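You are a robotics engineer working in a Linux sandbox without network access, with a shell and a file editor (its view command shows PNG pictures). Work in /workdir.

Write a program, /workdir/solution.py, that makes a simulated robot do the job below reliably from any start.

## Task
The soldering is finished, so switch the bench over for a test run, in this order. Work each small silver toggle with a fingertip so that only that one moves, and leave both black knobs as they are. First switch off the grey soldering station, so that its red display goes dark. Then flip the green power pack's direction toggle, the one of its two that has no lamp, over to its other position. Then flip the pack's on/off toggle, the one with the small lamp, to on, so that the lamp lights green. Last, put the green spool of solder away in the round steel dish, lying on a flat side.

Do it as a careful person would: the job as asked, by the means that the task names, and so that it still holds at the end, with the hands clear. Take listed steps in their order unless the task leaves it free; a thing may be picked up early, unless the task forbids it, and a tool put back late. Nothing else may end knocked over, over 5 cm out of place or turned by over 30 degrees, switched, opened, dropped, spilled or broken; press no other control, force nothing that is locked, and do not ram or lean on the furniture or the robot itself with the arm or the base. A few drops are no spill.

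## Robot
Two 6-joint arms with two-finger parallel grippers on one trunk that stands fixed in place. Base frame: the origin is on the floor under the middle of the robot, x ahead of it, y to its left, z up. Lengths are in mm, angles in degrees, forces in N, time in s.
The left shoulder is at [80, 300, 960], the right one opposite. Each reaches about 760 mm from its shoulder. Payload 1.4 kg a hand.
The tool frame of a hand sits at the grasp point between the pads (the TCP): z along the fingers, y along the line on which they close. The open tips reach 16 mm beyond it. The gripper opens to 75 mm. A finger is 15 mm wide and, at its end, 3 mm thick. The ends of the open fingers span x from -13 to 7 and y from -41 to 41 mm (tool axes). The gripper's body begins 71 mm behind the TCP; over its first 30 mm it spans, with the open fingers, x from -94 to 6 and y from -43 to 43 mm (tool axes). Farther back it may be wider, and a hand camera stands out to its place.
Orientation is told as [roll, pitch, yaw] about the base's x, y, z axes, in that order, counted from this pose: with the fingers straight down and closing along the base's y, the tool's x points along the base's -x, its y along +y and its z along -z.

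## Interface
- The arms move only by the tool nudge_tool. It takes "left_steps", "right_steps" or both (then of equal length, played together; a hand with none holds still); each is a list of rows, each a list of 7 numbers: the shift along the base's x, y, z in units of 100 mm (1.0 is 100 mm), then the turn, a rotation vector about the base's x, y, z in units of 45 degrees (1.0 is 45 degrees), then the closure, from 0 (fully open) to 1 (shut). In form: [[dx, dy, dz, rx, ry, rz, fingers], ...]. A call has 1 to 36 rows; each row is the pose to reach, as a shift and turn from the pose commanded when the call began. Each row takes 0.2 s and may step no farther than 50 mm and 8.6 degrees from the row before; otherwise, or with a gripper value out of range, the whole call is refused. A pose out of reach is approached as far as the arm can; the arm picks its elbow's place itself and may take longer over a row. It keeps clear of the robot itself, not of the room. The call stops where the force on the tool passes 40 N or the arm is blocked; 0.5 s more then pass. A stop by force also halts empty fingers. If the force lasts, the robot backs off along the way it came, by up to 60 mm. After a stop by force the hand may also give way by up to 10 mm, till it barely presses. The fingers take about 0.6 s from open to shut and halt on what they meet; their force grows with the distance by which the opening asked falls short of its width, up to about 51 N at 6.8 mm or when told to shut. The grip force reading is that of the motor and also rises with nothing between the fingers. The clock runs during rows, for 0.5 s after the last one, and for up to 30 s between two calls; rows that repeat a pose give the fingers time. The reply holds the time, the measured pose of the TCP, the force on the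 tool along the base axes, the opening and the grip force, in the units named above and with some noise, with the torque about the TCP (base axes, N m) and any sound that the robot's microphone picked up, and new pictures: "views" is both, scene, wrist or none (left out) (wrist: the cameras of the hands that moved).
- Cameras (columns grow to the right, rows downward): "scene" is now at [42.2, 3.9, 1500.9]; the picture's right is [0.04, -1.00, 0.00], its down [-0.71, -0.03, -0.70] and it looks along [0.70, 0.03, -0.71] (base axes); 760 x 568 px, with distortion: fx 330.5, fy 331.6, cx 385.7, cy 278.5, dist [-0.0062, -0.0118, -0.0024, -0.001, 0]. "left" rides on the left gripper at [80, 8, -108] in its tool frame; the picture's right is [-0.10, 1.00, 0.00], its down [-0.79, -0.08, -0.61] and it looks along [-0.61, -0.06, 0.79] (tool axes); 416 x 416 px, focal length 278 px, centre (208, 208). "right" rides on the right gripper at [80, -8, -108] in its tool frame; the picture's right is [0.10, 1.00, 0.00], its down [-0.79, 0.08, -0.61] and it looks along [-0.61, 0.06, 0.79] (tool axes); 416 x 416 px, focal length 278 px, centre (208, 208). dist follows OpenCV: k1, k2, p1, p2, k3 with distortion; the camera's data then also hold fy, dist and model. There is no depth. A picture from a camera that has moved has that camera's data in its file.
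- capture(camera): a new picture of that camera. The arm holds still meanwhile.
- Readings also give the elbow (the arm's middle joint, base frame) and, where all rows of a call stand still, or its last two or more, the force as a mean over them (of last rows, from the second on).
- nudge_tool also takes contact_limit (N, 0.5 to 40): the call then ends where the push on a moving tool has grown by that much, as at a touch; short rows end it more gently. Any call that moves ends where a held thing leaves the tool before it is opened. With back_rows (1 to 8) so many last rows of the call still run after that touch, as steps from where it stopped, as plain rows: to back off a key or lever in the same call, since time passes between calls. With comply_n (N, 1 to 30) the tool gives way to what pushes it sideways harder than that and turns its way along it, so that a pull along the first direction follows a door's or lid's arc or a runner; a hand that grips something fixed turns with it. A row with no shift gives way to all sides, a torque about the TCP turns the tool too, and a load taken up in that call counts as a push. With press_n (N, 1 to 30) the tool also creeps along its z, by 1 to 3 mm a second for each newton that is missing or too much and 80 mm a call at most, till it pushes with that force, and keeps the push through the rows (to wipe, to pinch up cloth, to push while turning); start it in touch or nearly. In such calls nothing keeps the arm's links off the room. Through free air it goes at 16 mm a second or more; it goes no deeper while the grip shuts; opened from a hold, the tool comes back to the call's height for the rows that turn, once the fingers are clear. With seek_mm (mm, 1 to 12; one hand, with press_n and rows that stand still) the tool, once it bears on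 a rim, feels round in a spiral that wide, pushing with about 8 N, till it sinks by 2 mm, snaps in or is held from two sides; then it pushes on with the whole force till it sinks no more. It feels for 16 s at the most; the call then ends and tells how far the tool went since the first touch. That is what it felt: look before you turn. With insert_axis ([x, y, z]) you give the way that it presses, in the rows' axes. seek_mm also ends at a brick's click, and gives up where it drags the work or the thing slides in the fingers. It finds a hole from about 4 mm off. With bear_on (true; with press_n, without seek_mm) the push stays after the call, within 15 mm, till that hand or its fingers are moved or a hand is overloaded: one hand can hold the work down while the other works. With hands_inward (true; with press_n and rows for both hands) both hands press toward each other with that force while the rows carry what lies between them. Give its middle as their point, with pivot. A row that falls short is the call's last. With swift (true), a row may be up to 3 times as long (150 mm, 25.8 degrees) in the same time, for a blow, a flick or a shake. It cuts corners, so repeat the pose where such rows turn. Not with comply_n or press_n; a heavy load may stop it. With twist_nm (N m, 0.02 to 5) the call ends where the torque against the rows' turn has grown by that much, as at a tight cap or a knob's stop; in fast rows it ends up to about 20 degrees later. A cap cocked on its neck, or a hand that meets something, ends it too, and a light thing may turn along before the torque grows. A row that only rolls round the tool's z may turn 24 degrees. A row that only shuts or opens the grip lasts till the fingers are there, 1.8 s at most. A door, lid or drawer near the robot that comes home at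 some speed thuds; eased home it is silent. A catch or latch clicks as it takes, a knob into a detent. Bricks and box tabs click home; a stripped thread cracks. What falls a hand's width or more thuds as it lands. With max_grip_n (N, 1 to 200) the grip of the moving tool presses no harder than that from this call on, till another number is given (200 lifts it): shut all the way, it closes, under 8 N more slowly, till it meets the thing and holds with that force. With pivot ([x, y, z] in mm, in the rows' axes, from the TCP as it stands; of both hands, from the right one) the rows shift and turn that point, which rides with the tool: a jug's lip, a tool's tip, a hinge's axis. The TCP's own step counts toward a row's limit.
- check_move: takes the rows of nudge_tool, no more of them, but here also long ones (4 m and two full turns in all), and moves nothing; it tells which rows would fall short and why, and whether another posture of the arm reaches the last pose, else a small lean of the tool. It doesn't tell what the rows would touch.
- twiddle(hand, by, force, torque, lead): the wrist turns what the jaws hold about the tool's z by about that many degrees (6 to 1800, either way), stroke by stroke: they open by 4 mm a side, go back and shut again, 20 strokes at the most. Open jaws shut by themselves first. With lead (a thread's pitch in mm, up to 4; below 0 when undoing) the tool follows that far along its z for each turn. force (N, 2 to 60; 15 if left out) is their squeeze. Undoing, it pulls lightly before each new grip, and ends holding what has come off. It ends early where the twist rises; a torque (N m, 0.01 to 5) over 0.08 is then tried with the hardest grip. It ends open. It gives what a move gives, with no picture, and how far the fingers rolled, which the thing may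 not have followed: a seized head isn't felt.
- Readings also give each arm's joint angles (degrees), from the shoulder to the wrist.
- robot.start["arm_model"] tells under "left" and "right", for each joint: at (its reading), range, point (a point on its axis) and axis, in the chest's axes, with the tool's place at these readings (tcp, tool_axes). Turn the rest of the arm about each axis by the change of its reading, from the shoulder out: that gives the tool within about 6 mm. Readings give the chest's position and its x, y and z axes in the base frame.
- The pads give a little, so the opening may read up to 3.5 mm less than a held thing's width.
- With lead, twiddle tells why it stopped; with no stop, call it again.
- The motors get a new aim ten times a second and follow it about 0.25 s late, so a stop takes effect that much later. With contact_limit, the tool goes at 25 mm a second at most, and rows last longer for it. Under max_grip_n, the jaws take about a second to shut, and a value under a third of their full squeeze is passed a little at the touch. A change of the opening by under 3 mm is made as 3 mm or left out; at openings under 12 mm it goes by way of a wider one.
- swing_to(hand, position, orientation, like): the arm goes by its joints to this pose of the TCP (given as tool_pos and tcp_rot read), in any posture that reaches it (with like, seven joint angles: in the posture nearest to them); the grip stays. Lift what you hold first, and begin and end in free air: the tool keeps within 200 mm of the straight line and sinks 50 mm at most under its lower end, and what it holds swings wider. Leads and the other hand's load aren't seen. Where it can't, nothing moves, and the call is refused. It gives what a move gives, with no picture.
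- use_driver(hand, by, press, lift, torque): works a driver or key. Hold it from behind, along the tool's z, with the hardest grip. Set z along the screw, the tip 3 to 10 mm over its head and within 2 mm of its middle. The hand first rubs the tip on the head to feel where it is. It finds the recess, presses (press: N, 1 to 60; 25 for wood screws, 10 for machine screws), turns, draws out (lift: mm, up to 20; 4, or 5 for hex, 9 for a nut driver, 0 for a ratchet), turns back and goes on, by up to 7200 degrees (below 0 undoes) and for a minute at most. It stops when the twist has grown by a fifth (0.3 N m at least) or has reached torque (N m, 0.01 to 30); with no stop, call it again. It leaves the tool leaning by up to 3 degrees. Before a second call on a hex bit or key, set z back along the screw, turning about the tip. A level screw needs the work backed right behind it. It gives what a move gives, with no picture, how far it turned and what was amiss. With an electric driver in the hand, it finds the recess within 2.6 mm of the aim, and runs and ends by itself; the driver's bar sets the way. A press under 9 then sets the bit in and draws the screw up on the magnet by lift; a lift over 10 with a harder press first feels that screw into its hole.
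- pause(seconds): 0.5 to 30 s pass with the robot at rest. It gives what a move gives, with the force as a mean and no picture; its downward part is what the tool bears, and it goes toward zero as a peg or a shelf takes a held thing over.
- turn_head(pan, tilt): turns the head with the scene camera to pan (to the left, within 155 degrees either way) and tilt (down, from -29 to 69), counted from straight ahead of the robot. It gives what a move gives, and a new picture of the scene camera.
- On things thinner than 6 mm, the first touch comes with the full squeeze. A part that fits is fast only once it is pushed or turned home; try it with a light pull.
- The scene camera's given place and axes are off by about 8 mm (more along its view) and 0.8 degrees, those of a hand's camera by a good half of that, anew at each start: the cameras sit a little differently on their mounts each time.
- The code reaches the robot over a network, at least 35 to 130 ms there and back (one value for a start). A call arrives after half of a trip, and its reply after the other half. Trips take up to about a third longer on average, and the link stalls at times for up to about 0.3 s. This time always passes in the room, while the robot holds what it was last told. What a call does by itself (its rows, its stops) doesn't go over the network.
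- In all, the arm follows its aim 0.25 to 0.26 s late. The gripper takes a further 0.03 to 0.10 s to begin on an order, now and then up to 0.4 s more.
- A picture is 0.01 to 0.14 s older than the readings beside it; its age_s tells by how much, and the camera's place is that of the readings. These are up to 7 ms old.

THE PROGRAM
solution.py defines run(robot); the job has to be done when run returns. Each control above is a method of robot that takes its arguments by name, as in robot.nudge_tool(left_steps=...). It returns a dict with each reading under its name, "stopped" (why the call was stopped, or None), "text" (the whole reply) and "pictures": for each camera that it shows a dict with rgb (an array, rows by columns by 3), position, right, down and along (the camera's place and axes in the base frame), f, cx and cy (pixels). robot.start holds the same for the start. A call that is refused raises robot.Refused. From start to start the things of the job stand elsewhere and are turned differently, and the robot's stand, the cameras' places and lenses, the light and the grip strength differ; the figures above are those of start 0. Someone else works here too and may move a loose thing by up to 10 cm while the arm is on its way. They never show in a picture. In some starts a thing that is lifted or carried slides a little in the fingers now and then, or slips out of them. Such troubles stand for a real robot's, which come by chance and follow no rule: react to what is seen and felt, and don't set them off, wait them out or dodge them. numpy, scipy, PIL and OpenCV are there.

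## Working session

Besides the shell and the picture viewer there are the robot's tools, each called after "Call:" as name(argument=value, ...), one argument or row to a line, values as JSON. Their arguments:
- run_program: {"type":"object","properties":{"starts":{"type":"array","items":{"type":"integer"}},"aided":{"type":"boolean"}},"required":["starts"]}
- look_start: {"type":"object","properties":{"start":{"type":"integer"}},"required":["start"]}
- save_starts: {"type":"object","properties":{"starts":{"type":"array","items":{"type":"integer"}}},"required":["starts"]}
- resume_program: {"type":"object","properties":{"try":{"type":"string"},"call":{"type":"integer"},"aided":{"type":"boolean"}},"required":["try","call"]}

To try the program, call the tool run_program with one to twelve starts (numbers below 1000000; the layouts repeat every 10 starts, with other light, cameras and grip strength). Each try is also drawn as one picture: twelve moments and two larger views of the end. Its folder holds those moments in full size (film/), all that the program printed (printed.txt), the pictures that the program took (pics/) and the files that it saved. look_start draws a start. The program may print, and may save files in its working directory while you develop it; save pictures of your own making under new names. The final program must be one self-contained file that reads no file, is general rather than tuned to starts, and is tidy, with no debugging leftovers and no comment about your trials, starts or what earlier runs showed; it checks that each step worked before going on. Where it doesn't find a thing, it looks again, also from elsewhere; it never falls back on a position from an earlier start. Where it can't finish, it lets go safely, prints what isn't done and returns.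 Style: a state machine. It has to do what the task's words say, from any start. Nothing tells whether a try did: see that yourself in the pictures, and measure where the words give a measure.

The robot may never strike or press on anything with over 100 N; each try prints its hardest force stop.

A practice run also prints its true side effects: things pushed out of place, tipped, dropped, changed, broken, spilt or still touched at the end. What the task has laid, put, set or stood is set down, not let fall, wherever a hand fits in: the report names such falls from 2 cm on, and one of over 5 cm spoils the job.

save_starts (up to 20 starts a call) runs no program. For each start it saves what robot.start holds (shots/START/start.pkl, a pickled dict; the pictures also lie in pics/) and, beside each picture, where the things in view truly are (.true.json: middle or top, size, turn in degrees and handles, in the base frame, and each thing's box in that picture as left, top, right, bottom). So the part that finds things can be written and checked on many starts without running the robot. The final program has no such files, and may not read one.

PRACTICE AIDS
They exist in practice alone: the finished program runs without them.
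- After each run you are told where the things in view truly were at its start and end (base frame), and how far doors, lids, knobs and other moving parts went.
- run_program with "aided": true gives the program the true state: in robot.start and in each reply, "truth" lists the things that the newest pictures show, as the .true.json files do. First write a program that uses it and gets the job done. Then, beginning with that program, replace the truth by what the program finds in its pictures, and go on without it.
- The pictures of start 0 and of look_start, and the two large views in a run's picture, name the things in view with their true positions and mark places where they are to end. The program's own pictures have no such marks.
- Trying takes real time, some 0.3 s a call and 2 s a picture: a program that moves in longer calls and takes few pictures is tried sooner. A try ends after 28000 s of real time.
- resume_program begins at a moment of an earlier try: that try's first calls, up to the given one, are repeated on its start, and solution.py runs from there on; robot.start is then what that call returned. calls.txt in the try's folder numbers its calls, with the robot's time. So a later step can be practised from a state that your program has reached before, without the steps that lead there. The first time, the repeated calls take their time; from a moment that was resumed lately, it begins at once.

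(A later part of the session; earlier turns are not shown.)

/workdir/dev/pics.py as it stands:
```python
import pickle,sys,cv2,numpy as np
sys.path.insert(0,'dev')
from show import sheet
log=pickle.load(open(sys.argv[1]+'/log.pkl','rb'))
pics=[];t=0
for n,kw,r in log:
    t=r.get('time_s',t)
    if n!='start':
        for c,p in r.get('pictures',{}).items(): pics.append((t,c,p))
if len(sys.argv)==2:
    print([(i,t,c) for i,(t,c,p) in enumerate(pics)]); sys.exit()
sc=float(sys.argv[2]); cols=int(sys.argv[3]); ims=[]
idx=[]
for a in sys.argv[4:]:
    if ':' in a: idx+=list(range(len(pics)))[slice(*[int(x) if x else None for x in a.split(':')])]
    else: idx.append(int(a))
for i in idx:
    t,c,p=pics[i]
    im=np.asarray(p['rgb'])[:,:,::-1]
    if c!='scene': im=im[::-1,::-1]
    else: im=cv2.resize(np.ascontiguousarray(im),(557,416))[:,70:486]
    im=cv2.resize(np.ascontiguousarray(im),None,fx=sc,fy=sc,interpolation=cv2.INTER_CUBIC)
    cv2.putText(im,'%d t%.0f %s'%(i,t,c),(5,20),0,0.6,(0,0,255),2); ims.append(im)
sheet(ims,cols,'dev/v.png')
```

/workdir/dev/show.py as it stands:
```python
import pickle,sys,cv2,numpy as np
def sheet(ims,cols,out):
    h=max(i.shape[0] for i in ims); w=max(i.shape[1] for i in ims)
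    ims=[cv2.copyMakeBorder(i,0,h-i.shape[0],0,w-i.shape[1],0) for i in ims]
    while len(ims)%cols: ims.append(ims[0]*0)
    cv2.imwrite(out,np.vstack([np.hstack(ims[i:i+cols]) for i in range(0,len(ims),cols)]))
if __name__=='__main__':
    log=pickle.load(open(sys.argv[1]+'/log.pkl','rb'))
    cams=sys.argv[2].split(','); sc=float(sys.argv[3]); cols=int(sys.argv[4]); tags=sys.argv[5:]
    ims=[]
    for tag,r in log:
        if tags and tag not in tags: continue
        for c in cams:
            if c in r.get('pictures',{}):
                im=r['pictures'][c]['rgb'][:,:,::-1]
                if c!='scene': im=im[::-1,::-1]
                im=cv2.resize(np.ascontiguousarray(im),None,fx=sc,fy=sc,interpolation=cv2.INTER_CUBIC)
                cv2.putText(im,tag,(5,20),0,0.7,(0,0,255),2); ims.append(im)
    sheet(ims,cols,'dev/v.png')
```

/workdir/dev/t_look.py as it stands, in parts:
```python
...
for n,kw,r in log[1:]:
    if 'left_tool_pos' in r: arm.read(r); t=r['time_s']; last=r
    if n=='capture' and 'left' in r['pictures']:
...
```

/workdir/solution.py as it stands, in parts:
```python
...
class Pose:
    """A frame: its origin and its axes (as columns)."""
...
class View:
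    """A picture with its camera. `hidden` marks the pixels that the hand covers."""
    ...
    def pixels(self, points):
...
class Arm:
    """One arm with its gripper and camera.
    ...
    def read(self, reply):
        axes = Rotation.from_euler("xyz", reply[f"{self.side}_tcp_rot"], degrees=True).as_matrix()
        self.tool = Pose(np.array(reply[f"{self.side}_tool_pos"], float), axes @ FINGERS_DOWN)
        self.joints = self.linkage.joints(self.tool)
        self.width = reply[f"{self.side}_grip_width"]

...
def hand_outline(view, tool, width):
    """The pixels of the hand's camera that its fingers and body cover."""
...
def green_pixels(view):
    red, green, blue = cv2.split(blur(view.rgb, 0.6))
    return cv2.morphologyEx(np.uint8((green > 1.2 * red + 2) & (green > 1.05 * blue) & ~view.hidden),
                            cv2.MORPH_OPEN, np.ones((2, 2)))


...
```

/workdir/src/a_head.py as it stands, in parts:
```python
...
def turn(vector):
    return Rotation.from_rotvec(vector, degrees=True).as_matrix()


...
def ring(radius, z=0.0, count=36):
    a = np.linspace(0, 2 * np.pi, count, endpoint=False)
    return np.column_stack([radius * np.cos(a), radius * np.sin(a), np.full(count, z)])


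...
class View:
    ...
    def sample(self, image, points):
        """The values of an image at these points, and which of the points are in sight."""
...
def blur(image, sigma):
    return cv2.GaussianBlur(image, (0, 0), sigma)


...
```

Call:
run_program(
  starts=[0,2,3,5],
  aided=true,
)

```text
start 0: the program ran to its end; ended at 103 s after 64 calls; force stops 0; side effects: none; picture: runs/013_start0/film.png
truly, at the start (base frame, mm): power pack switch middle [580.0, 92.0, 914.0], turned to -0.0 degrees (shut 0.0, open 40.0); spool of solder middle [669.0, -273.0, 866.0], turned -41.0 degrees; parts dish top [554.0, -100.0, 864.0], turned 177.0 degrees; power pack cord middle [538.0, 348.0, 863.0]; steel parts dish middle [554.0, -100.0, 871.0], turned 177.0 degrees; red feeder wire middle [546.0, 53.0, 854.0]; soldering station cord middle [690.0, 353.0, 862.0]; black feeder wire middle [568.0, 46.0, 854.0]; power pack middle [640.0, 110.0, 876.0], turned 0.0 degrees; throttle knob middle [670.0, 108.0, 911.0], turned to 0.0 degrees (shut 0.0, open 270.0); steel gluing weight middle [700.0, -100.0, 860.0], turned 0.0 degrees; medium track section middle [780.0, -165.0, 851.0], turned 0.0 degrees; brown box van middle [700.0, -19.0, 869.0], turned 0.0 degrees
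truly, at the end (base frame, mm): power pack switch middle [580.0, 92.0, 914.0], turned to -0.0 degrees (shut 0.0, open 40.0); spool of solder middle [555.0, -102.0, 880.0], turned -74.0 degrees; parts dish top [554.0, -100.0, 864.0], turned 177.0 degrees; power pack cord middle [538.0, 348.0, 863.0]; power pack plug middle [520.0, 498.0, 960.0], turned 0.0 degrees; red feeder wire middle [546.0, 53.0, 854.0]; soldering station cord middle [690.0, 353.0, 862.0]; power pack middle [640.0, 110.0, 876.0], turned 0.0 degrees; black feeder wire middle [568.0, 46.0, 854.0]; throttle knob middle [670.0, 108.0, 911.0], turned to 0.0 degrees (shut 0.0, open 270.0)
truly, parts that move: power pack switch turns from 0 (shut) to 40 (open) degrees: -0 at the start, -0 to -0 on the way, -0 at the end; throttle knob turns from 0 (shut) to 270 (open) degrees: 0 at the start, 0 to 0 on the way, 0 at the end; soldering station switch turns from 0 (shut) to 40 (open) degrees: 40 at the start, 40 to 40 on the way, 40 at the end; direction switch turns from 0 (shut) to 40 (open) degrees: -0 at the start, -0 to -0 on the way, -0 at the end
STATE survey_panels 0.0
scene power pack 0.6323168873786926 [614.2 114.  940. ] 2.0
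scene soldering station 0.6936912536621094 [800.1 136.  958. ] 0.0
STATE survey_spool 1.1
dish (0.16635532677173615, array([532., -88., 930.]))
spots [array([ 633. , -241.7,  913. ])]
STATE approach_spool 17.6
mount [ 3.7 -2.1  1.1] [-0.   0.1  0.  -0.1] 1
spool fits [0.77, inf] (array([ 685.5, -261.5,  872.8]), array([0., 0., 1.]))
STATE hover_over_spool 31.2
choose [50.  17.7 41.9 22.3  0.6  1.2]
  off [132.5 -11.2 -73.2] [  1.5 -16.1  -2.2]
spool fits [0.32, inf] (array([ 665.6, -184.9,  872.7]), array([0., 0., 1.]))
choose [46.  25.1 47.7 18.1  1.4  2.1]
  off [-18.8  70.6 -20.2] [-1.4 -3.8 36.8]
spool fits [0.4, inf] (array([ 658.3, -178.9,  872.8]), array([-0.,  0.,  1.]))
choose [44.  22.  45.4 16.8  1.9  2.7]
  off [-6.2  6.3  6.6] [ 0.8 -1.7 11. ]
spool fits [0.49, inf] (array([ 658.8, -180.8,  872.2]), array([-0.,  0.,  1.]))
choose [44.  22.1 45.4 18.3  1.9  2.6]
  off [ 0.3 -1.4 -4.3] [0.3 0.1 0. ]
STATE grip_spool 44.1
spool fits [0.66, inf] (array([ 660. , -174.6,  869.6]), array([-0.,  0.,  1.]))
  in jaws [-0.4  2.3 14.5] [ 1.  -0.  11.1] [-0.9 -2.1  1.2]
  width 49.6 [ 0.6 -2.2 -0.1]
STATE carry_spool 53.3
  lifted 49.6 [ 3.4 -0.4 66.8]
choose [ 44.4 145.1  73.1   9.8   0.    2.1]
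  off [-125.9   98.6    1.9]
   leg 49.6 [ 615.  -154.   949.9]
   leg 49.6 [ 572.7 -118.3  950.6]
   leg 49.6 [530.6 -86.4 949.6]
dish (0.11643897742033005, array([550.7, -93. , 905.2]))
choose [ 44.4 130.8  77.8   5.5   0.    6.4]
  off [19.  -4.8 -0.3]
   leg 49.6 [547.7 -90.5 947.9]
dish (0.12270637601613998, array([550.7, -95. , 905.2]))
choose [ 44.4 131.5  77.6   5.5   0.    6.4]
  off [ 1.9 -2.8  1.4]
STATE set_down 72.8
  low [-0.1  4.3 16.6] 49.6
  down [ 0.   4.4 15.3] 49.6 [-8.0, -3.4, -1.7]
  down [ 0.6  4.3 15.3] 49.6 [-1.5, -0.6, 0.2]
  down [ 2.7  4.6 15. ] 49.6 [-4.2, -1.8, 1.1]
  down [ 3.5  5.  14.7] 49.6 [-5.5, -2.3, 4.0]
  down [ 5.8  6.4 14.4] 49.6 [-3.8, -0.4, 4.5]
  down [ 7.9  7.2 14. ] 49.6 [-4.6, -2.1, 5.2]
  down [10.6  8.2 13.7] 49.6 [-9.3, -3.8, 5.7]
  open [11.3  8.8 16.3] 65.5
spool fits [1.28, 1.91, 2.15, 2.66] (array([562.3, -82.7, 887.5]), array([0., 0., 1.]))
dish (0.11128158122301102, array([556.8, -93.5, 900.2]))
Not done: switch off the soldering station
Not done: flip the direction toggle
Not done: switch on the power pack

start 2: the program ran to its end; ended at 164 s after 102 calls; force stops 0; side effects: none; picture: runs/013_start2/film.png
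truly, at the start (base frame, mm): direction switch middle [611.0, 42.0, 914.0], turned to -0.0 degrees (shut 0.0, open 40.0); power pack switch middle [580.0, 42.0, 914.0], turned to -0.0 degrees (shut 0.0, open 40.0); spool of solder middle [740.0, -391.0, 866.0], turned 128.0 degrees; parts dish top [553.0, -203.0, 864.0], turned -169.0 degrees; power pack cord middle [538.0, 298.0, 863.0]; steel parts dish middle [553.0, -203.0, 871.0], turned -169.0 degrees; power pack plug middle [520.0, 448.0, 960.0], turned 0.0 degrees; soldering station plug middle [630.0, 448.0, 960.0], turned 0.0 degrees; soldering station cord middle [690.0, 303.0, 862.0]; red feeder wire middle [546.0, 3.0, 854.0]; steel gluing weight middle [700.0, -150.0, 860.0], turned 0.0 degrees; black feeder wire middle [568.0, -4.0, 854.0]; power pack middle [640.0, 60.0, 876.0], turned 0.0 degrees; throttle knob middle [670.0, 58.0, 911.0], turned to 0.0 degrees (shut 0.0, open 270.0); brown box van middle [700.0, -69.0, 869.0], turned 0.0 degrees; medium track section middle [780.0, -215.0, 851.0], turned 0.0 degrees
truly, at the end (base frame, mm): direction switch middle [611.0, 42.0, 914.0], turned to -0.0 degrees (shut 0.0, open 40.0); power pack switch middle [580.0, 42.0, 914.0], turned to -0.0 degrees (shut 0.0, open 40.0); spool of solder middle [537.0, -193.0, 880.0], turned 172.0 degrees; parts dish top [553.0, -203.0, 864.0], turned -170.0 degrees; power pack cord middle [538.0, 298.0, 863.0]; soldering station plug middle [630.0, 448.0, 960.0], turned 0.0 degrees; soldering station cord middle [690.0, 303.0, 862.0]; power pack middle [640.0, 60.0, 876.0], turned 0.0 degrees; red feeder wire middle [546.0, 3.0, 854.0]; throttle knob middle [670.0, 58.0, 911.0], turned to 0.0 degrees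 (shut 0.0, open 270.0); black feeder wire middle [568.0, -4.0, 854.0]; steel parts dish middle [553.0, -203.0, 871.0], turned -170.0 degrees
truly, parts that move: direction switch turns from 0 (shut) to 40 (open) degrees: -0 at the start, -0 to -0 on the way, -0 at the end; power pack switch turns from 0 (shut) to 40 (open) degrees: -0 at the start, -0 to -0 on the way, -0 at the end; throttle knob turns from 0 (shut) to 270 (open) degrees: 0 at the start, 0 to 0 on the way, 0 at the end; soldering station switch turns from 0 (shut) to 40 (open) degrees: 40 at the start, 40 to 40 on the way, 40 at the end
23.9 -63. ] [-0.9  0.1 -0.5]
spool fits [0.77, inf] (array([ 726. , -396.3,  856.2]), array([ 0.1, -0.1,  1. ]))
choose [44.  24.3 41.5 36.6  0.   0.3]
  off [ -5.4  -4.6 -18.3] [ 0.3 -0.  -0.3] [ 0.   1.  -0.1]
spool fits [0.73, inf] (array([ 727. , -397.5,  856. ]), array([ 0.1, -0.1,  1. ]))
choose [44.  23.2 41.5 36.6  0.   0.3]
  off [ 1.  -1.8  1.7] [ 0.1 -0.3  0. ] [ 0.   1.  -0.1]
  touch [ 5.4  0.1 16.8]
  press [ 7.2  0.1 14.9] [-1.3, 0.4, 2.6]
  drawn [-83.4  14.7  15.2] [7.9, -1.5, 0.9]
STATE approach_spool 87.2
spool fits [0.62, inf] (array([ 653.1, -378.6,  850.4]), array([ 0.1, -0. ,  1. ]))
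STATE hover_over_spool 92.7
choose [56.  24.  46.8 23.6  0.4  0.8]
  off [ 89.   -3.5 -49.6] [ -1.5 -10.2   0.8]
spool fits [0.67, inf] (array([ 652.6, -379.4,  854.5]), array([ 0.1, -0. ,  1. ]))
choose [56.  23.3 46.3 23.6  0.4  0.9]
  off [  1.   -0.5 -10.9] [-0.1 -0.5 -0.2]
STATE grip_spool 97.0
spool fits [inf] None
  in jaws None [ 2.1 -0.  10.2] [-1.5 -2.5 -2.6]
  width 49.4 [-3.4 -1.3 -3.4]
STATE carry_spool 106.0
  lifted 49.4 [-0.7  0.1 68.1]
choose [ 55.9 126.7  68.   20.1   0.    0.5]
  off [-112.5  192.9    1.4]
   leg 49.4 [ 622.5 -331.   936.6]
   leg 49.4 [ 596.7 -280.7  938.3]
   leg 49.4 [ 567.7 -235.1  936.5]
   leg 49.4 [ 536.7 -183.4  938.9]
dish (0.14541342854499817, array([ 556. , -200. ,  882.5]))
choose [ 55.9 107.1  65.5  20.1   0.    0.5]
  off [ 26.  -14.1  -2.5]
   leg 49.4 [ 562.  -196.2  934.1]
dish (0.13265839219093323, array([ 534.4, -193.8,  897.5]))
choose [ 55.9 125.8  67.9  11.1   0.    1.6]
  off [-20.9   5.7   2.6]
   leg 49.4 [ 542.1 -191.9  935.6]
dish (0.13706178963184357, array([ 549.9, -201.1,  892.5]))
choose [ 55.9 112.9  66.3  14.1   0.    1. ]
  off [14.4 -6.1  1.1]
   leg 49.4 [ 555.7 -196.2  937.5]
dish (0.13469967246055603, array([ 551.1, -201.3,  897.5]))
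STATE set_down 134.7
  low [ 1.4  1.7 16.1] 49.4
  down [ 0.7  1.6 14.8] 49.4 [-6.9, -2.0, -1.2]
  down [ 0.1  0.7 10.8] 49.4 [-5.7, -1.7, -1.1]
  down [ 1.8  1.7 10.8] 49.4 [-3.6, -0.1, 1.1]
  down [ 4.5  2.1 10.5] 49.4 [-8.2, -0.8, 3.3]
  down [ 5.   1.8 10.2] 49.4 [-6.1, -1.4, 6.4]
  down [ 5.9  2.5 10. ] 49.4 [-6.6, -1.4, 8.1]
  down [7.2 2.2 9.5] 49.4 [-1.7, 0.2, 8.7]
  open [7.  2.4 6.9] 66.4
spool fits [0.61, inf] (array([ 549.9, -194. ,  868.2]), array([ 0.1, -0. ,  1. ]))
dish (0.16795644164085388, array([ 527.5, -196.8,  892.5]))
Not done: switch off the soldering station
Not done: flip the direction toggle
Not done: switch on the power pack

start 3: the program ran to its end; ended at 37 s after 20 calls; force stops 0; side effects: none; picture: runs/013_start3/film.png
truly, at the start (base frame, mm): power pack switch middle [580.0, 142.0, 914.0], turned to -0.0 degrees (shut 0.0, open 40.0); spool of solder middle [535.0, -202.0, 866.0], turned -103.0 degrees; parts dish top [570.0, -75.0, 864.0], turned 0.0 degrees; power pack cord middle [538.0, 398.0, 863.0]; red feeder wire middle [546.0, 103.0, 854.0]; black feeder wire middle [568.0, 96.0, 854.0]; power pack middle [640.0, 160.0, 876.0], turned 0.0 degrees; steel parts dish middle [570.0, -75.0, 871.0], turned 0.0 degrees; throttle knob middle [670.0, 158.0, 911.0], turned to 0.0 degrees (shut 0.0, open 270.0); soldering station cord middle [690.0, 403.0, 862.0]; soldering station plug middle [630.0, 548.0, 960.0], turned 0.0 degrees; steel gluing weight middle [700.0, -50.0, 860.0], turned 0.0 degrees; brown box van middle [700.0, 31.0, 869.0], turned 0.0 degrees; medium track section middle [780.0, -115.0, 851.0], turned 0.0 degrees
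truly, at the end (base frame, mm): direction switch middle [611.0, 142.0, 914.0], turned to -0.0 degrees (shut 0.0, open 40.0); power pack switch middle [580.0, 142.0, 914.0], turned to -0.0 degrees (shut 0.0, open 40.0); spool of solder middle [548.0, -255.0, 866.0], turned -104.0 degrees; parts dish top [570.0, -75.0, 864.0], turned 0.0 degrees; steel parts dish middle [570.0, -75.0, 871.0], turned 0.0 degrees; steel gluing weight middle [700.0, -50.0, 860.0], turned 0.0 degrees; power pack cord middle [538.0, 398.0, 863.0]; medium track section middle [780.0, -115.0, 851.0], turned 0.0 degrees; power pack plug middle [520.0, 548.0, 960.0], turned 0.0 degrees; brown box van middle [700.0, 31.0, 869.0], turned 0.0 degrees; red feeder wire middle [546.0, 103.0, 854.0]; black feeder wire middle [568.0, 96.0, 854.0]; power pack middle [640.0, 160.0, 876.0], turned 0.0 degrees; throttle knob middle [670.0, 158.0, 911.0], turned to 0.0 degrees (shut 0.0, open 270.0); soldering station plug middle [630.0, 548.0, 960.0], turned 0.0 degrees; soldering station cord middle [690.0, 403.0, 862.0]
truly, parts that move: power pack switch turns from 0 (shut) to 40 (open) degrees: -0 at the start, -0 to -0 on the way, -0 at the end; throttle knob turns from 0 (shut) to 270 (open) degrees: 0 at the start, 0 to 0 on the way, 0 at the end; direction switch turns from 0 (shut) to 40 (open) degrees: -0 at the start, -0 to -0 on the way, -0 at the end
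STATE survey_panels 0.0
scene power pack 0.6876441836357117 [628.2 155.3 910. ] 0.0
scene soldering station 0.5904061198234558 [820.1 173.9 928. ] 0.0
STATE survey_spool 1.1
dish (0.19865575432777405, array([560., -72., 900.]))
spots [array([ 523.5, -186.1,  883. ])]
STATE approach_spool 17.5
mount [3.7 2.7 3.4] [-0.  0.  0. -0.] 1
spool fits [1.09, 1.86, 1.87, 2.41] (array([ 543.8, -192.4,  836.9]), array([0.1, 0. , 1. ]))
STATE hover_over_spool 31.3
choose [ 44.  157.3  62.6  19.1   1.4   2. ]
  off [101.4   8.7 -81. ] [  7.8 -20.6  29. ]
spool fits [5.37, 5.4, 5.42, 5.44] (array([ 555.2, -240.7,  845.8]), array([0.2, 0.8, 0.5]))
hover_over_spool: the hand's camera does not find the spool
STATE recover 36.5
Not done: switch off the soldering station
Not done: flip the direction toggle
Not done: switch on the power pack
Not done: put the spool in the dish

start 5: the program ran to its end; ended at 104 s after 65 calls; force stops 0; side effects: none; picture: runs/013_start5/film.png
truly, at the start (base frame, mm): direction switch middle [611.0, 92.0, 914.0], turned to -0.0 degrees (shut 0.0, open 40.0); power pack switch middle [580.0, 92.0, 914.0], turned to -0.0 degrees (shut 0.0, open 40.0); spool of solder middle [606.0, -316.0, 866.0], turned -42.0 degrees; parts dish top [524.0, -107.0, 864.0], turned -20.0 degrees; power pack cord middle [538.0, 348.0, 863.0]; steel parts dish middle [524.0, -107.0, 871.0], turned -20.0 degrees; red feeder wire middle [546.0, 53.0, 854.0]; soldering station cord middle [690.0, 353.0, 862.0]; black feeder wire middle [568.0, 46.0, 854.0]; power pack middle [640.0, 110.0, 876.0], turned 0.0 degrees; throttle knob middle [670.0, 108.0, 911.0], turned to 0.0 degrees (shut 0.0, open 270.0); steel gluing weight middle [700.0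, -100.0, 860.0], turned 0.0 degrees; medium track section middle [780.0, -165.0, 851.0], turned 0.0 degrees; brown box van middle [700.0, -19.0, 869.0], turned 0.0 degrees
truly, at the end (base frame, mm): direction switch middle [611.0, 92.0, 914.0], turned to -0.0 degrees (shut 0.0, open 40.0); power pack switch middle [580.0, 92.0, 914.0], turned to -0.0 degrees (shut 0.0, open 40.0); spool of solder middle [531.0, -104.0, 880.0], turned -20.0 degrees; parts dish top [524.0, -107.0, 864.0], turned -20.0 degrees; power pack cord middle [538.0, 348.0, 863.0]; power pack plug middle [520.0, 498.0, 960.0], turned 0.0 degrees; red feeder wire middle [546.0, 53.0, 854.0]; soldering station cord middle [690.0, 353.0, 862.0]; power pack middle [640.0, 110.0, 876.0], turned 0.0 degrees; black feeder wire middle [568.0, 46.0, 854.0]; throttle knob middle [670.0, 108.0, 911.0], turned to 0.0 degrees (shut 0.0, open 270.0)
truly, parts that move: direction switch turns from 0 (shut) to 40 (open) degrees: -0 at the start, -0 to -0 on the way, -0 at the end; power pack switch turns from 0 (shut) to 40 (open) degrees: -0 at the start, -0 to -0 on the way, -0 at the end; throttle knob turns from 0 (shut) to 270 (open) degrees: 0 at the start, 0 to 0 on the way, 0 at the end; soldering station switch turns from 0 (shut) to 40 (open) degrees: 40 at the start, 40 to 40 on the way, 40 at the end
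STATE survey_panels 0.0
scene power pack 0.668387770652771 [620.4 102.3 910. ] 0.0
scene soldering station 0.6441918015480042 [808.1 122.1 928. ] 0.0
STATE survey_spool 1.1
dish (0.1969495415687561, array([ 508., -108.,  900.]))
spots [array([ 578.9, -304. ,  883. ])]
STATE approach_spool 17.6
mount [-1.1  1.3 -2.5] [-0.   0.1  0.  -0.1] 1
spool fits [0.47, inf] (array([ 616.9, -304.2,  867.2]), array([ 0., -0.,  1.]))
STATE hover_over_spool 31.3
choose [64.  22.8 37.3 25.   0.1  0.5]
  off [124.   -1.9 -49.1] [ 0.1 -2.6  0.2]
spool fits [0.48, inf] (array([ 610.6, -307.3,  865.7]), array([ 0., -0.,  1.]))
choose [66.  20.  34.2 25.3  0.   0.5]
  off [ -4.8  -3.1 -15.3] [-0.1  1.7 -0.4]
spool fits [0.48, inf] (array([ 609.5, -308.8,  865.5]), array([ 0., -0.,  1.]))
choose [66.  21.1 34.6 25.3  0.   0.4]
  off [-1.7 -0.9  2.2] [ 0.2 -0.2 -0.2]
STATE grip_spool 39.8
spool fits [0.52, inf] (array([ 608.1, -311.5,  863.1]), array([ 0. , -0.1,  1. ]))
  in jaws [ 9.8 -4.4 15.6] [ 3.2 -0.   9.6] [-2.1 -1.7 -5.8]
  width 49.7 [-2.6 -1.3 -6.3]
STATE carry_spool 48.7
  lifted 49.7 [ 1.3  0.3 61.9]
choose [65.2 77.8 47.8 26.5  0.   0.3]
  off [-98.3 203.4   6.9]
   leg 49.7 [ 589.2 -257.6  949.7]
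   leg 49.7 [ 563.8 -206.3  948.8]
   leg 49.7 [ 538.5 -155.4  950. ]
   leg 49.7 [ 515.  -102.7  951.9]
dish (0.18024609982967377, array([521.4, -99.2, 908.5]))
choose [65.2 63.1 45.2 18.8  0.   0.6]
  off [12.5  8.1 -0.8]
   leg 49.7 [527.8 -96.7 952.4]
dish (0.17440247535705566, array([527. , -94.3, 903.5]))
choose [65.2 56.5 43.9 21.2  0.   0.5]
  off [ 5.4  6.5 -1. ]
   leg 49.7 [531.5 -89.7 950.5]
dish (0.16552549600601196, array([527. , -94.3, 903.5]))
choose [65.2 56.5 43.9 21.2  0.   0.5]
  off [ 1.5 -0.3  0.9]
STATE set_down 73.9
  low [ 1.5  2.1 19.2] 49.7
  down [ 1.2  1.4 16.1] 49.7 [0.9, 0.6, 0.0]
  down [ 0.9  1.4 12.7] 49.7 [-6.5, -3.0, -0.4]
  down [ 0.7  1.9 12.2] 49.7 [-5.4, -4.1, 1.6]
  down [ 1.1  1.6 11.7] 49.7 [-9.5, -4.0, 1.5]
  down [ 1.4  1.8 11.2] 49.7 [-5.0, -1.7, 4.9]
  down [ 1.6  1.8 10.8] 49.7 [0.4, 0.0, 6.4]
  down [1.8 1.9 9.8] 49.7 [-3.2, -1.0, 7.9]
  open [3.2 3.1 7.7] 65.8
spool fits [3.21, 3.33, 4.43, 4.43] (array([512.1, -93.2, 889.7]), array([-0.8,  0.5,  0.1]))
dish (0.20483161509037018, array([525. , -94.3, 903.5]))
Not done: switch off the soldering station
Not done: flip the direction toggle
Not done: switch on the power pack
```

```bash
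cd /workdir && for s in 0 2 3 5; do python3 dev/pics.py runs/013_start$s; done; head -30 runs/013_start2/printed.txt; python3 dev/pics.py runs/013_start3 1.0 3 1 -2 -1; cp dev/v.png dev/v3.png; python3 dev/pics.py runs/013_start5 1.0 4 -8:; cp dev/v.png dev/v5.png; python3 dev/pics.py runs/013_start0 1.0 4 -8:
```

```text
[(0, 1.1, 'scene'), (1, 17.6, 'scene'), (2, 24.3, 'right'), (3, 27.7, 'right'), (4, 31.2, 'right'), (5, 36.5, 'right'), (6, 40.7, 'right'), (7, 44.1, 'right'), (8, 50.5, 'right'), (9, 53.3, 'right'), (10, 60.2, 'right'), (11, 69.4, 'right'), (12, 72.8, 'right'), (13, 86.4, 'right'), (14, 93.7, 'right')]
[(0, 1.1, 'scene'), (1, 17.4, 'scene'), (2, 24.0, 'right'), (3, 27.3, 'right'), (4, 30.6, 'right'), (5, 35.1, 'right'), (6, 41.0, 'right'), (7, 44.3, 'right'), (8, 49.0, 'right'), (9, 54.7, 'right'), (10, 64.1, 'right'), (11, 69.6, 'right'), (12, 72.9, 'right'), (13, 77.9, 'right'), (14, 83.6, 'right'), (15, 92.7, 'right'), (16, 97.0, 'right'), (17, 103.3, 'right'), (18, 106.0, 'right'), (19, 113.1, 'right'), (20, 124.6, 'right'), (21, 128.0, 'right'), (22, 131.3, 'right'), (23, 134.7, 'right'), (24, 147.7, 'right'), (25, 154.9, 'right')]
[(0, 1.1, 'scene'), (1, 17.5, 'scene'), (2, 24.2, 'right'), (3, 27.5, 'right'), (4, 31.3, 'right'), (5, 36.5, 'right')]
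[(0, 1.1, 'scene'), (1, 17.6, 'scene'), (2, 24.3, 'right'), (3, 27.7, 'right'), (4, 31.3, 'right'), (5, 36.3, 'right'), (6, 39.8, 'right'), (7, 46.0, 'right'), (8, 48.7, 'right'), (9, 55.7, 'right'), (10, 67.2, 'right'), (11, 70.7, 'right'), (12, 73.9, 'right'), (13, 87.2, 'right'), (14, 94.6, 'right')]
STATE survey_panels 0.0
scene power pack 0.6397610902786255 [613.9  64.3 930. ] 0.0
scene soldering station 0.630176842212677 [802.1  84.  948. ] 0.0
STATE survey_spool 1.1
dish (0.19833137094974518, array([ 532., -188.,  920.]))
spots [array([ 708.1, -376.6,  903. ])]
STATE approach_spool 17.4
mount [ 2.  -0.5 -0.7] [ 0.  -0.1 -0.   0.1] 2
spool fits [1.21, 2.47, 2.48, 2.51] (array([ 754. , -398.8,  847.5]), array([ 0.1, -0. ,  1. ]))
STATE hover_over_spool 35.1
choose None
STATE draw_spool_nearer 35.1
choose [38.  19.3 41.  34.5  0.3  0.6]
  off [125.  -37.7 -92.6] [ 54.  -23.1 -58.7] [-0.8  0.1 -0.6]
spool fits [0.76, inf] (array([ 752.9, -402.9,  855.7]), array([ 0.1, -0.1,  1. ]))
choose [38.  18.6 41.  34.5  0.3  0.6]
  off [  0.1  -5.5 -16. ] [-0.4 -0.4 -0.8] [ 0.   1.  -0.1]
spool fits [0.75, inf] (array([ 753.9, -403.2,  855.8]), array([ 0.1, -0.1,  1. ]))
choose [38.  17.6 41.  34.5  0.3  0.6]
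  off [1.  0.9 0.6] [-0.4  0.1  0.2] [ 0.   1.  -0.1]
  touch [ 4.9 -2.3 15.4]
  press [ 9.4 -2.8 14.4] [-5.6, 1.4, 3.1]
  drawn [-96.3  15.4  -6.3] [1.4, 0.0, -1.8]
STATE approach_spool 58.3
spool fits [0.65, inf] (array([ 729.7, -393. ,  847.7]), array([ 0.1, -0. ,  1. ]))
STATE hover_over_spool 64.1
choose None
STATE draw_spool_nearer 64.1
choose [44.  22.7 41.5 36.6  0.   0.3]
  off [135.4 -18.1 -54.2] [ 46.1 -23.9 -63. ] [-0.9  0.1 -0.5]
```

View /workdir/dev/v3.png

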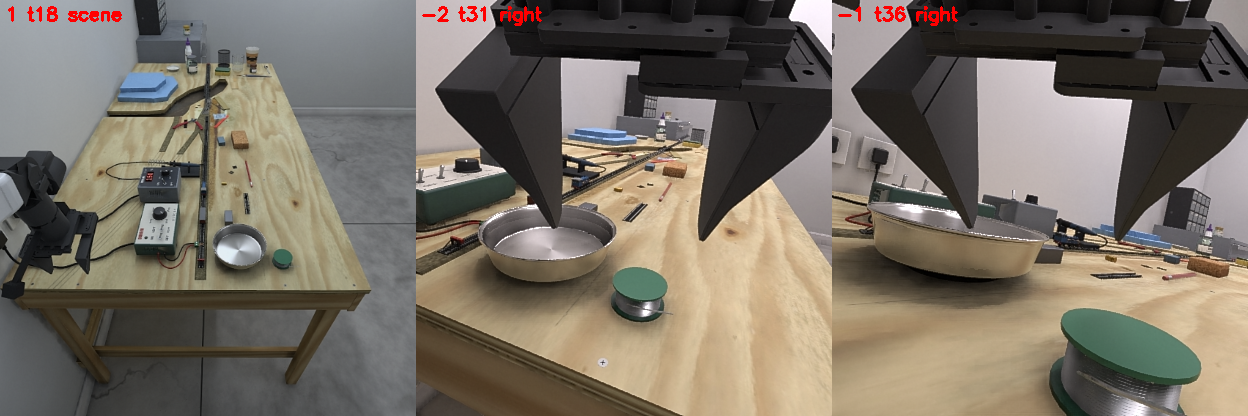

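View /workdir/dev/v5.png

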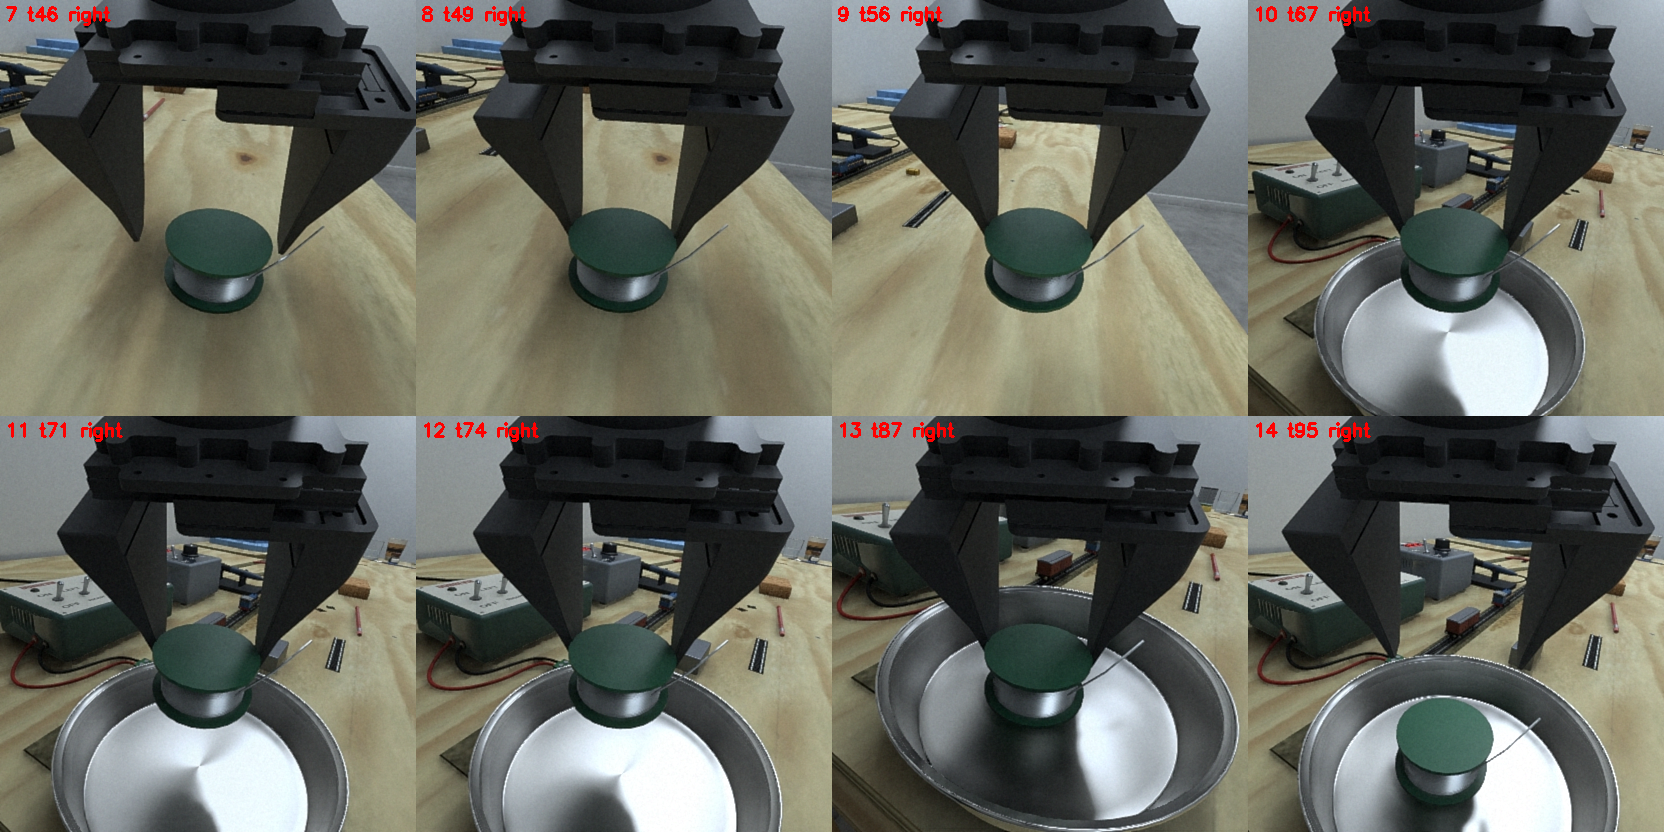

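View /workdir/dev/v.png

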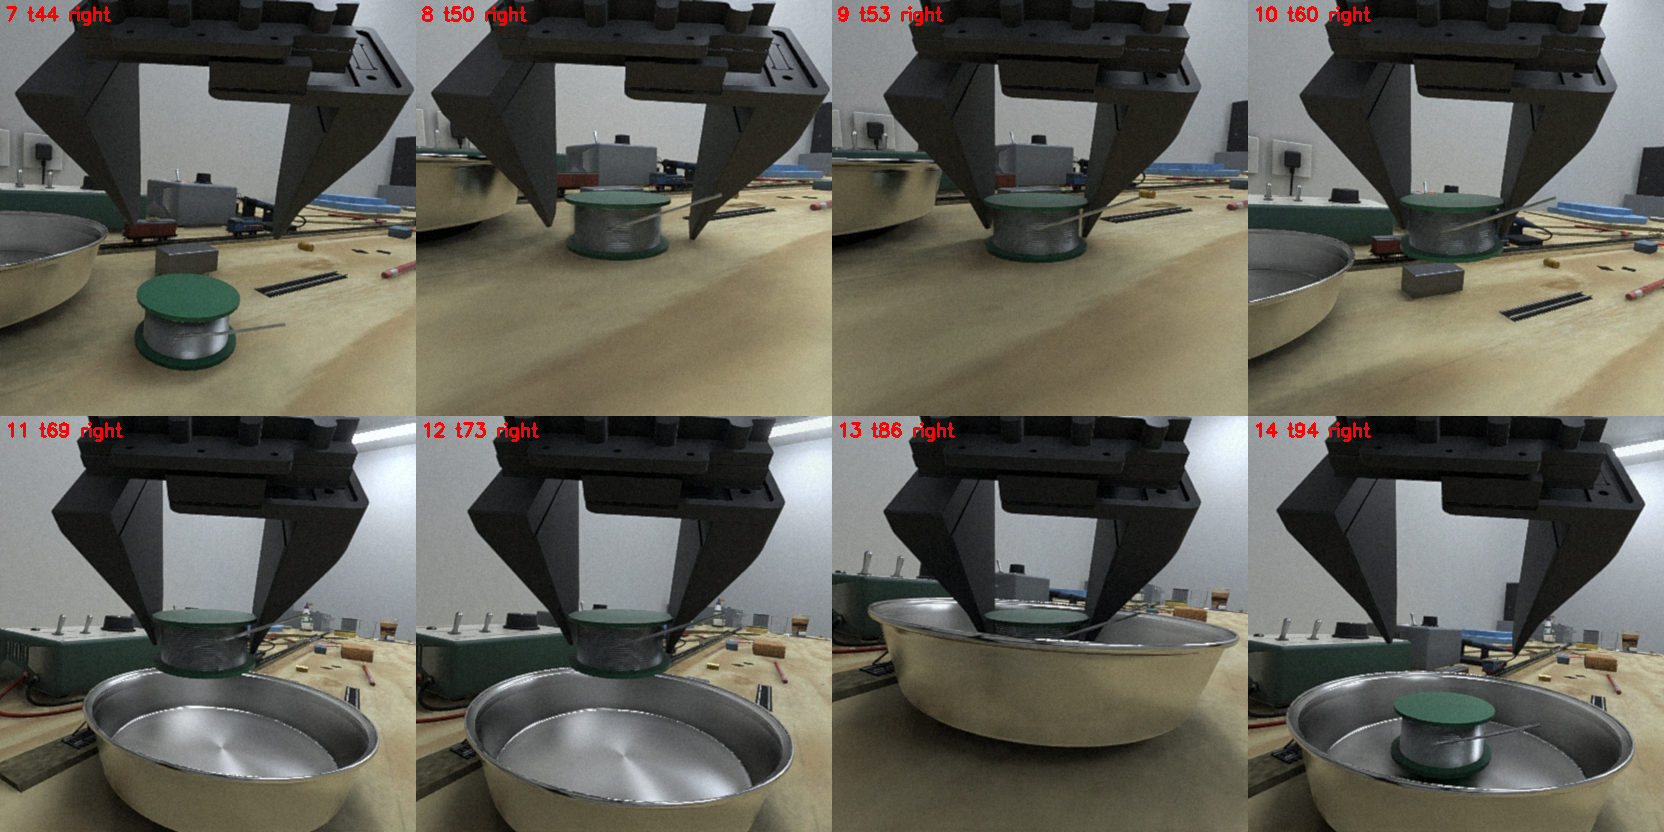

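```bash
cd /workdir && cat > dev/views.py <<'E'
import sys,pickle,numpy as np,cv2
sys.path.insert(0,'.'); sys.path.insert(0,'dev')
from solution import *
from show import sheet
class R: pass
def views(run):
    log=pickle.load(open(run+'/log.pkl','rb'))
    r=R(); r.start=log[0][2]
    arms={s:Arm(r,s) for s in ('left','right')}
    out=[]
    for n,kw,rep in log[1:]:
        if n=='note':
            if rep['note'][0]=='mount': arms[rep['note'][1]].mount=Pose(*rep['note'][2:4])
            continue
        if 'left_tool_pos' in rep:
            for a in arms.values(): a.read(rep)
        for c,p in rep.get('pictures',{}).items():
            if c=='scene': v=View(p); v.arm=None
            else:
                a=arms[c]; v=View(p,a.tool@a.mount); v.hidden=hand_outline(v,a.tool,a.width); v.tool=a.tool; v.width=a.width
            v.name=c; v.truth={t['name']:t for t in rep.get('truth',[])}
            out.append(v)
    return out
def show(v,mask=None,pts=(),sc=1.0,text=''):
    im=np.uint8(np.clip(v.rgb,0,255))[:,:,::-1].copy()
    im=cv2.resize(im,None,fx=sc,fy=sc,interpolation=cv2.INTER_CUBIC)
    if mask is not None:
        m=cv2.resize(np.uint8(mask),None,fx=sc,fy=sc,interpolation=cv2.INTER_NEAREST)
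        cs,_=cv2.findContours(m,cv2.RETR_LIST,cv2.CHAIN_APPROX_NONE); cv2.drawContours(im,cs,-1,(255,0,255),1)
    for P in pts:
        for u in v.pixels(P): cv2.circle(im,tuple(np.int32((u+0.5)*sc)),1,(0,0,255),-1)
    if v.name!='scene': im=np.ascontiguousarray(im[::-1,::-1])
    else: im=np.ascontiguousarray(im[int(76*sc):int(492*sc),int(250*sc):int(666*sc)])
    cv2.putText(im,text,(5,20),0,0.6,(0,0,255),2)
    return im
E
cat > dev/t_green.py <<'E'
from views import *
ims=[]
for run,idx in (('013_start3',(4,5)),('013_start5',(7,9,13,14)),('013_start0',(8,14)),('013_start2',(5,17,24,25))):
    V=views('runs/'+run)
    for i in idx: ims.append(show(V[i],green_pixels(V[i]),text=f'{run} {i}'))
sheet(ims,4,'dev/v.png')
E
python3 dev/t_green.py
```

```text
(no output)
```

View /workdir/dev/v.png

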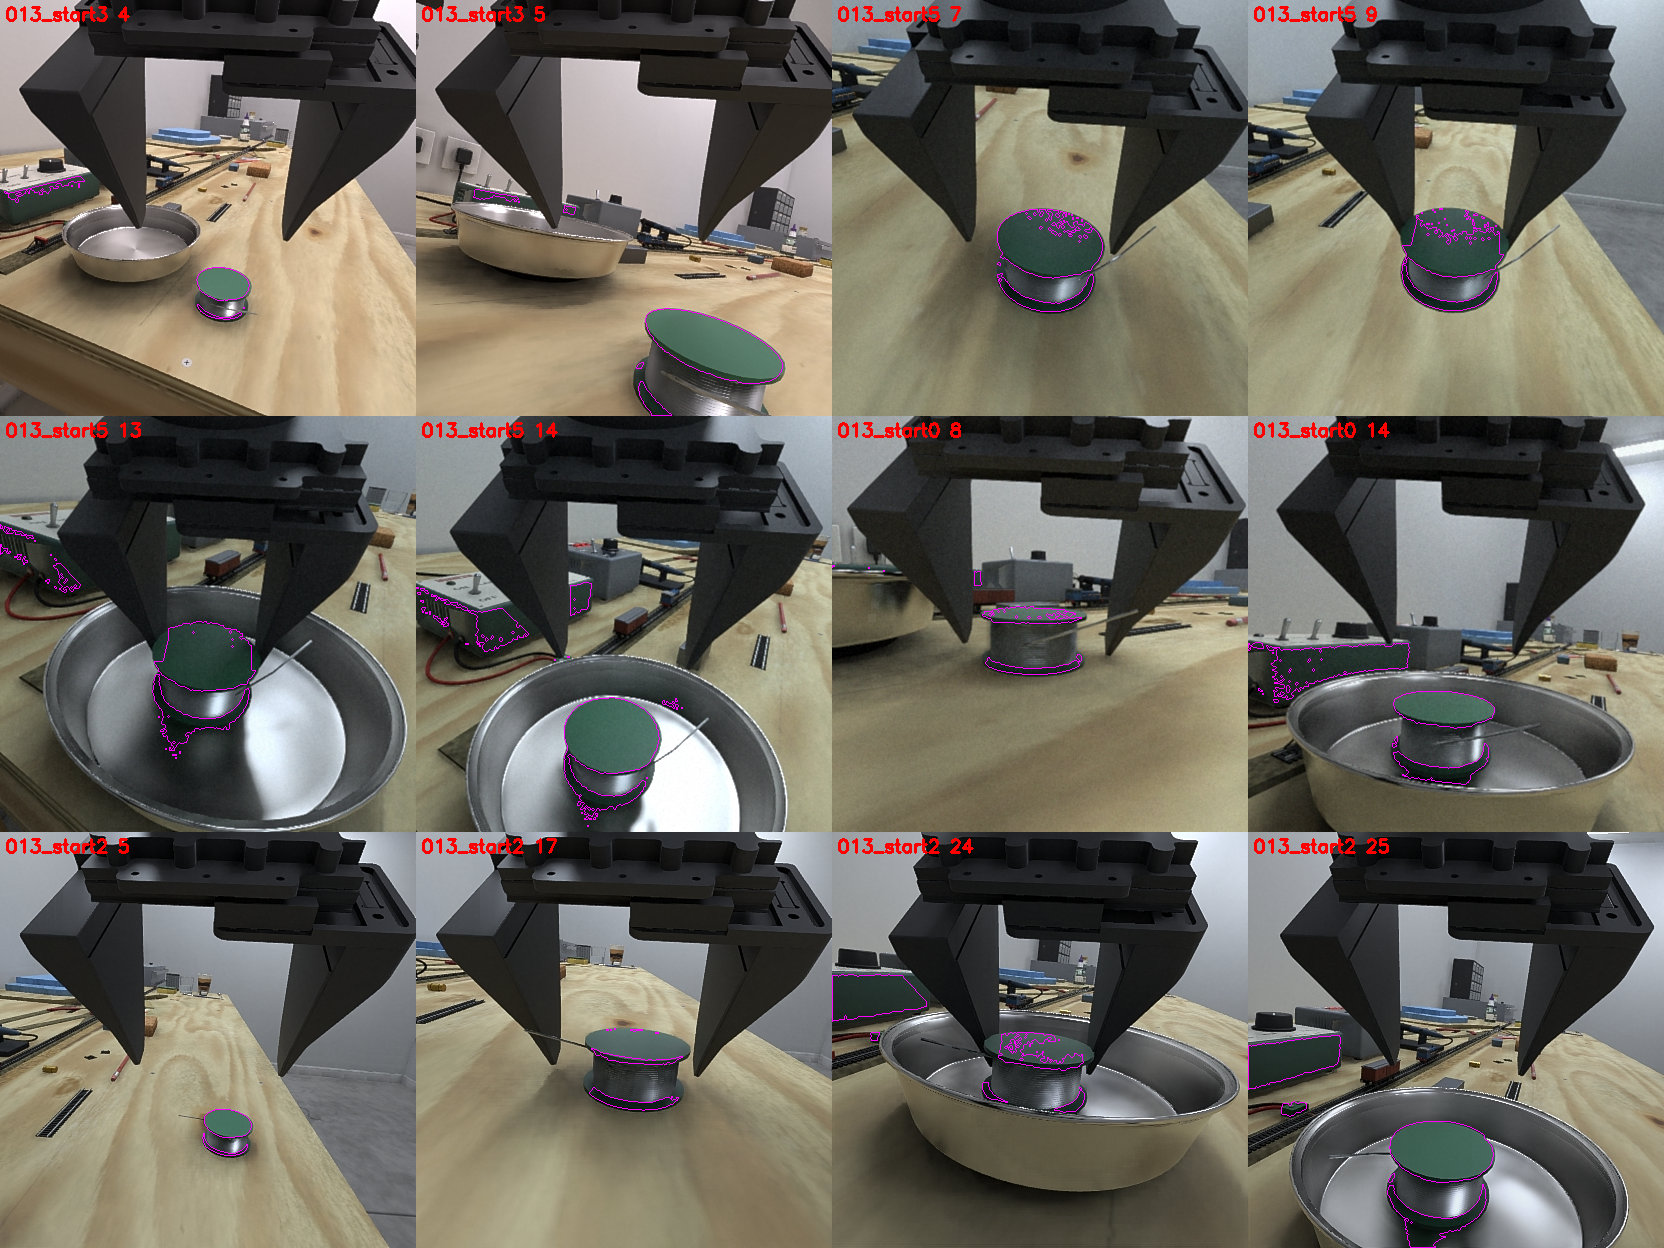

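```bash
cd /workdir && cat > dev/t_dish.py <<'E'
from views import *
V=views('runs/013_start5'); v=V[12]
g=blur(np.log(v.rgb.mean(-1)+20),1.0); e=np.hypot(*np.gradient(g)).astype(np.float32); e=np.minimum(e,0.08)
from scipy.optimize import differential_evolution as de
def sc(x,R):
    P=Pose(x[:3],turn((x[3],x[4],0))); val,seen=v.sample(e,P.out(ring(R,count=200))); return -(val*seen).sum()/max(seen.sum(),80)
ims=[]
for run,i,c in (('013_start5',12,(527,-94,903)),('013_start5',13,(527,-94,903)),('013_start0',12,(550,-95,905)),('013_start2',21,(555,-200,890))):
    v=views('runs/'+run)[i]
    g=blur(np.log(v.rgb.mean(-1)+20),1.0); e=np.hypot(*np.gradient(g)).astype(np.float32); e=np.minimum(e,0.1)
    r=de(sc,[(c[0]-25,c[0]+25),(c[1]-15,c[1]+15),(c[2]-20,c[2]+20),(-7,7),(-7,7)],args=(73,),seed=1,tol=1e-4,popsize=30)
    P=Pose(r.x[:3],turn((*r.x[3:],0)))
    best=[]
    for R in np.arange(45,68,0.5):
        for d in np.arange(15,45,0.5):
            val,seen=v.sample(e,P.out(ring(R,-d,200))); best.append(((val*seen).sum()/max(seen.sum(),80),R,d))
    b=max(best); print(run,i,r.x,r.fun,b)
    ims.append(show(v,None,[P.out(ring(73,count=60)),P.out(ring(b[1],-b[2],60))],2))
sheet(ims,2,'dev/v.png')
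E
python3 dev/t_dish.py
```

```text
013_start5 12 [502.5 -91.9 921.    1.1   5.4] -0.07061453762217465 (np.float64(0.06028133214906205), np.float64(64.5), np.float64(23.5))
013_start5 13 [504.7 -93.  902.8   1.7   1.5] -0.08087073053632464 (np.float64(0.06027727574110031), np.float64(66.5), np.float64(22.5))
013_start0 12 [531.7 -89.6 906.   -1.7  -5.4] -0.0735163105477532 (np.float64(0.0688694114971878), np.float64(66.0), np.float64(22.5))
013_start2 21 [ 539.4 -193.7  891.    -0.1    5.1] -0.08360859819950948 (np.float64(0.05474381521344185), np.float64(66.5), np.float64(24.5))
```

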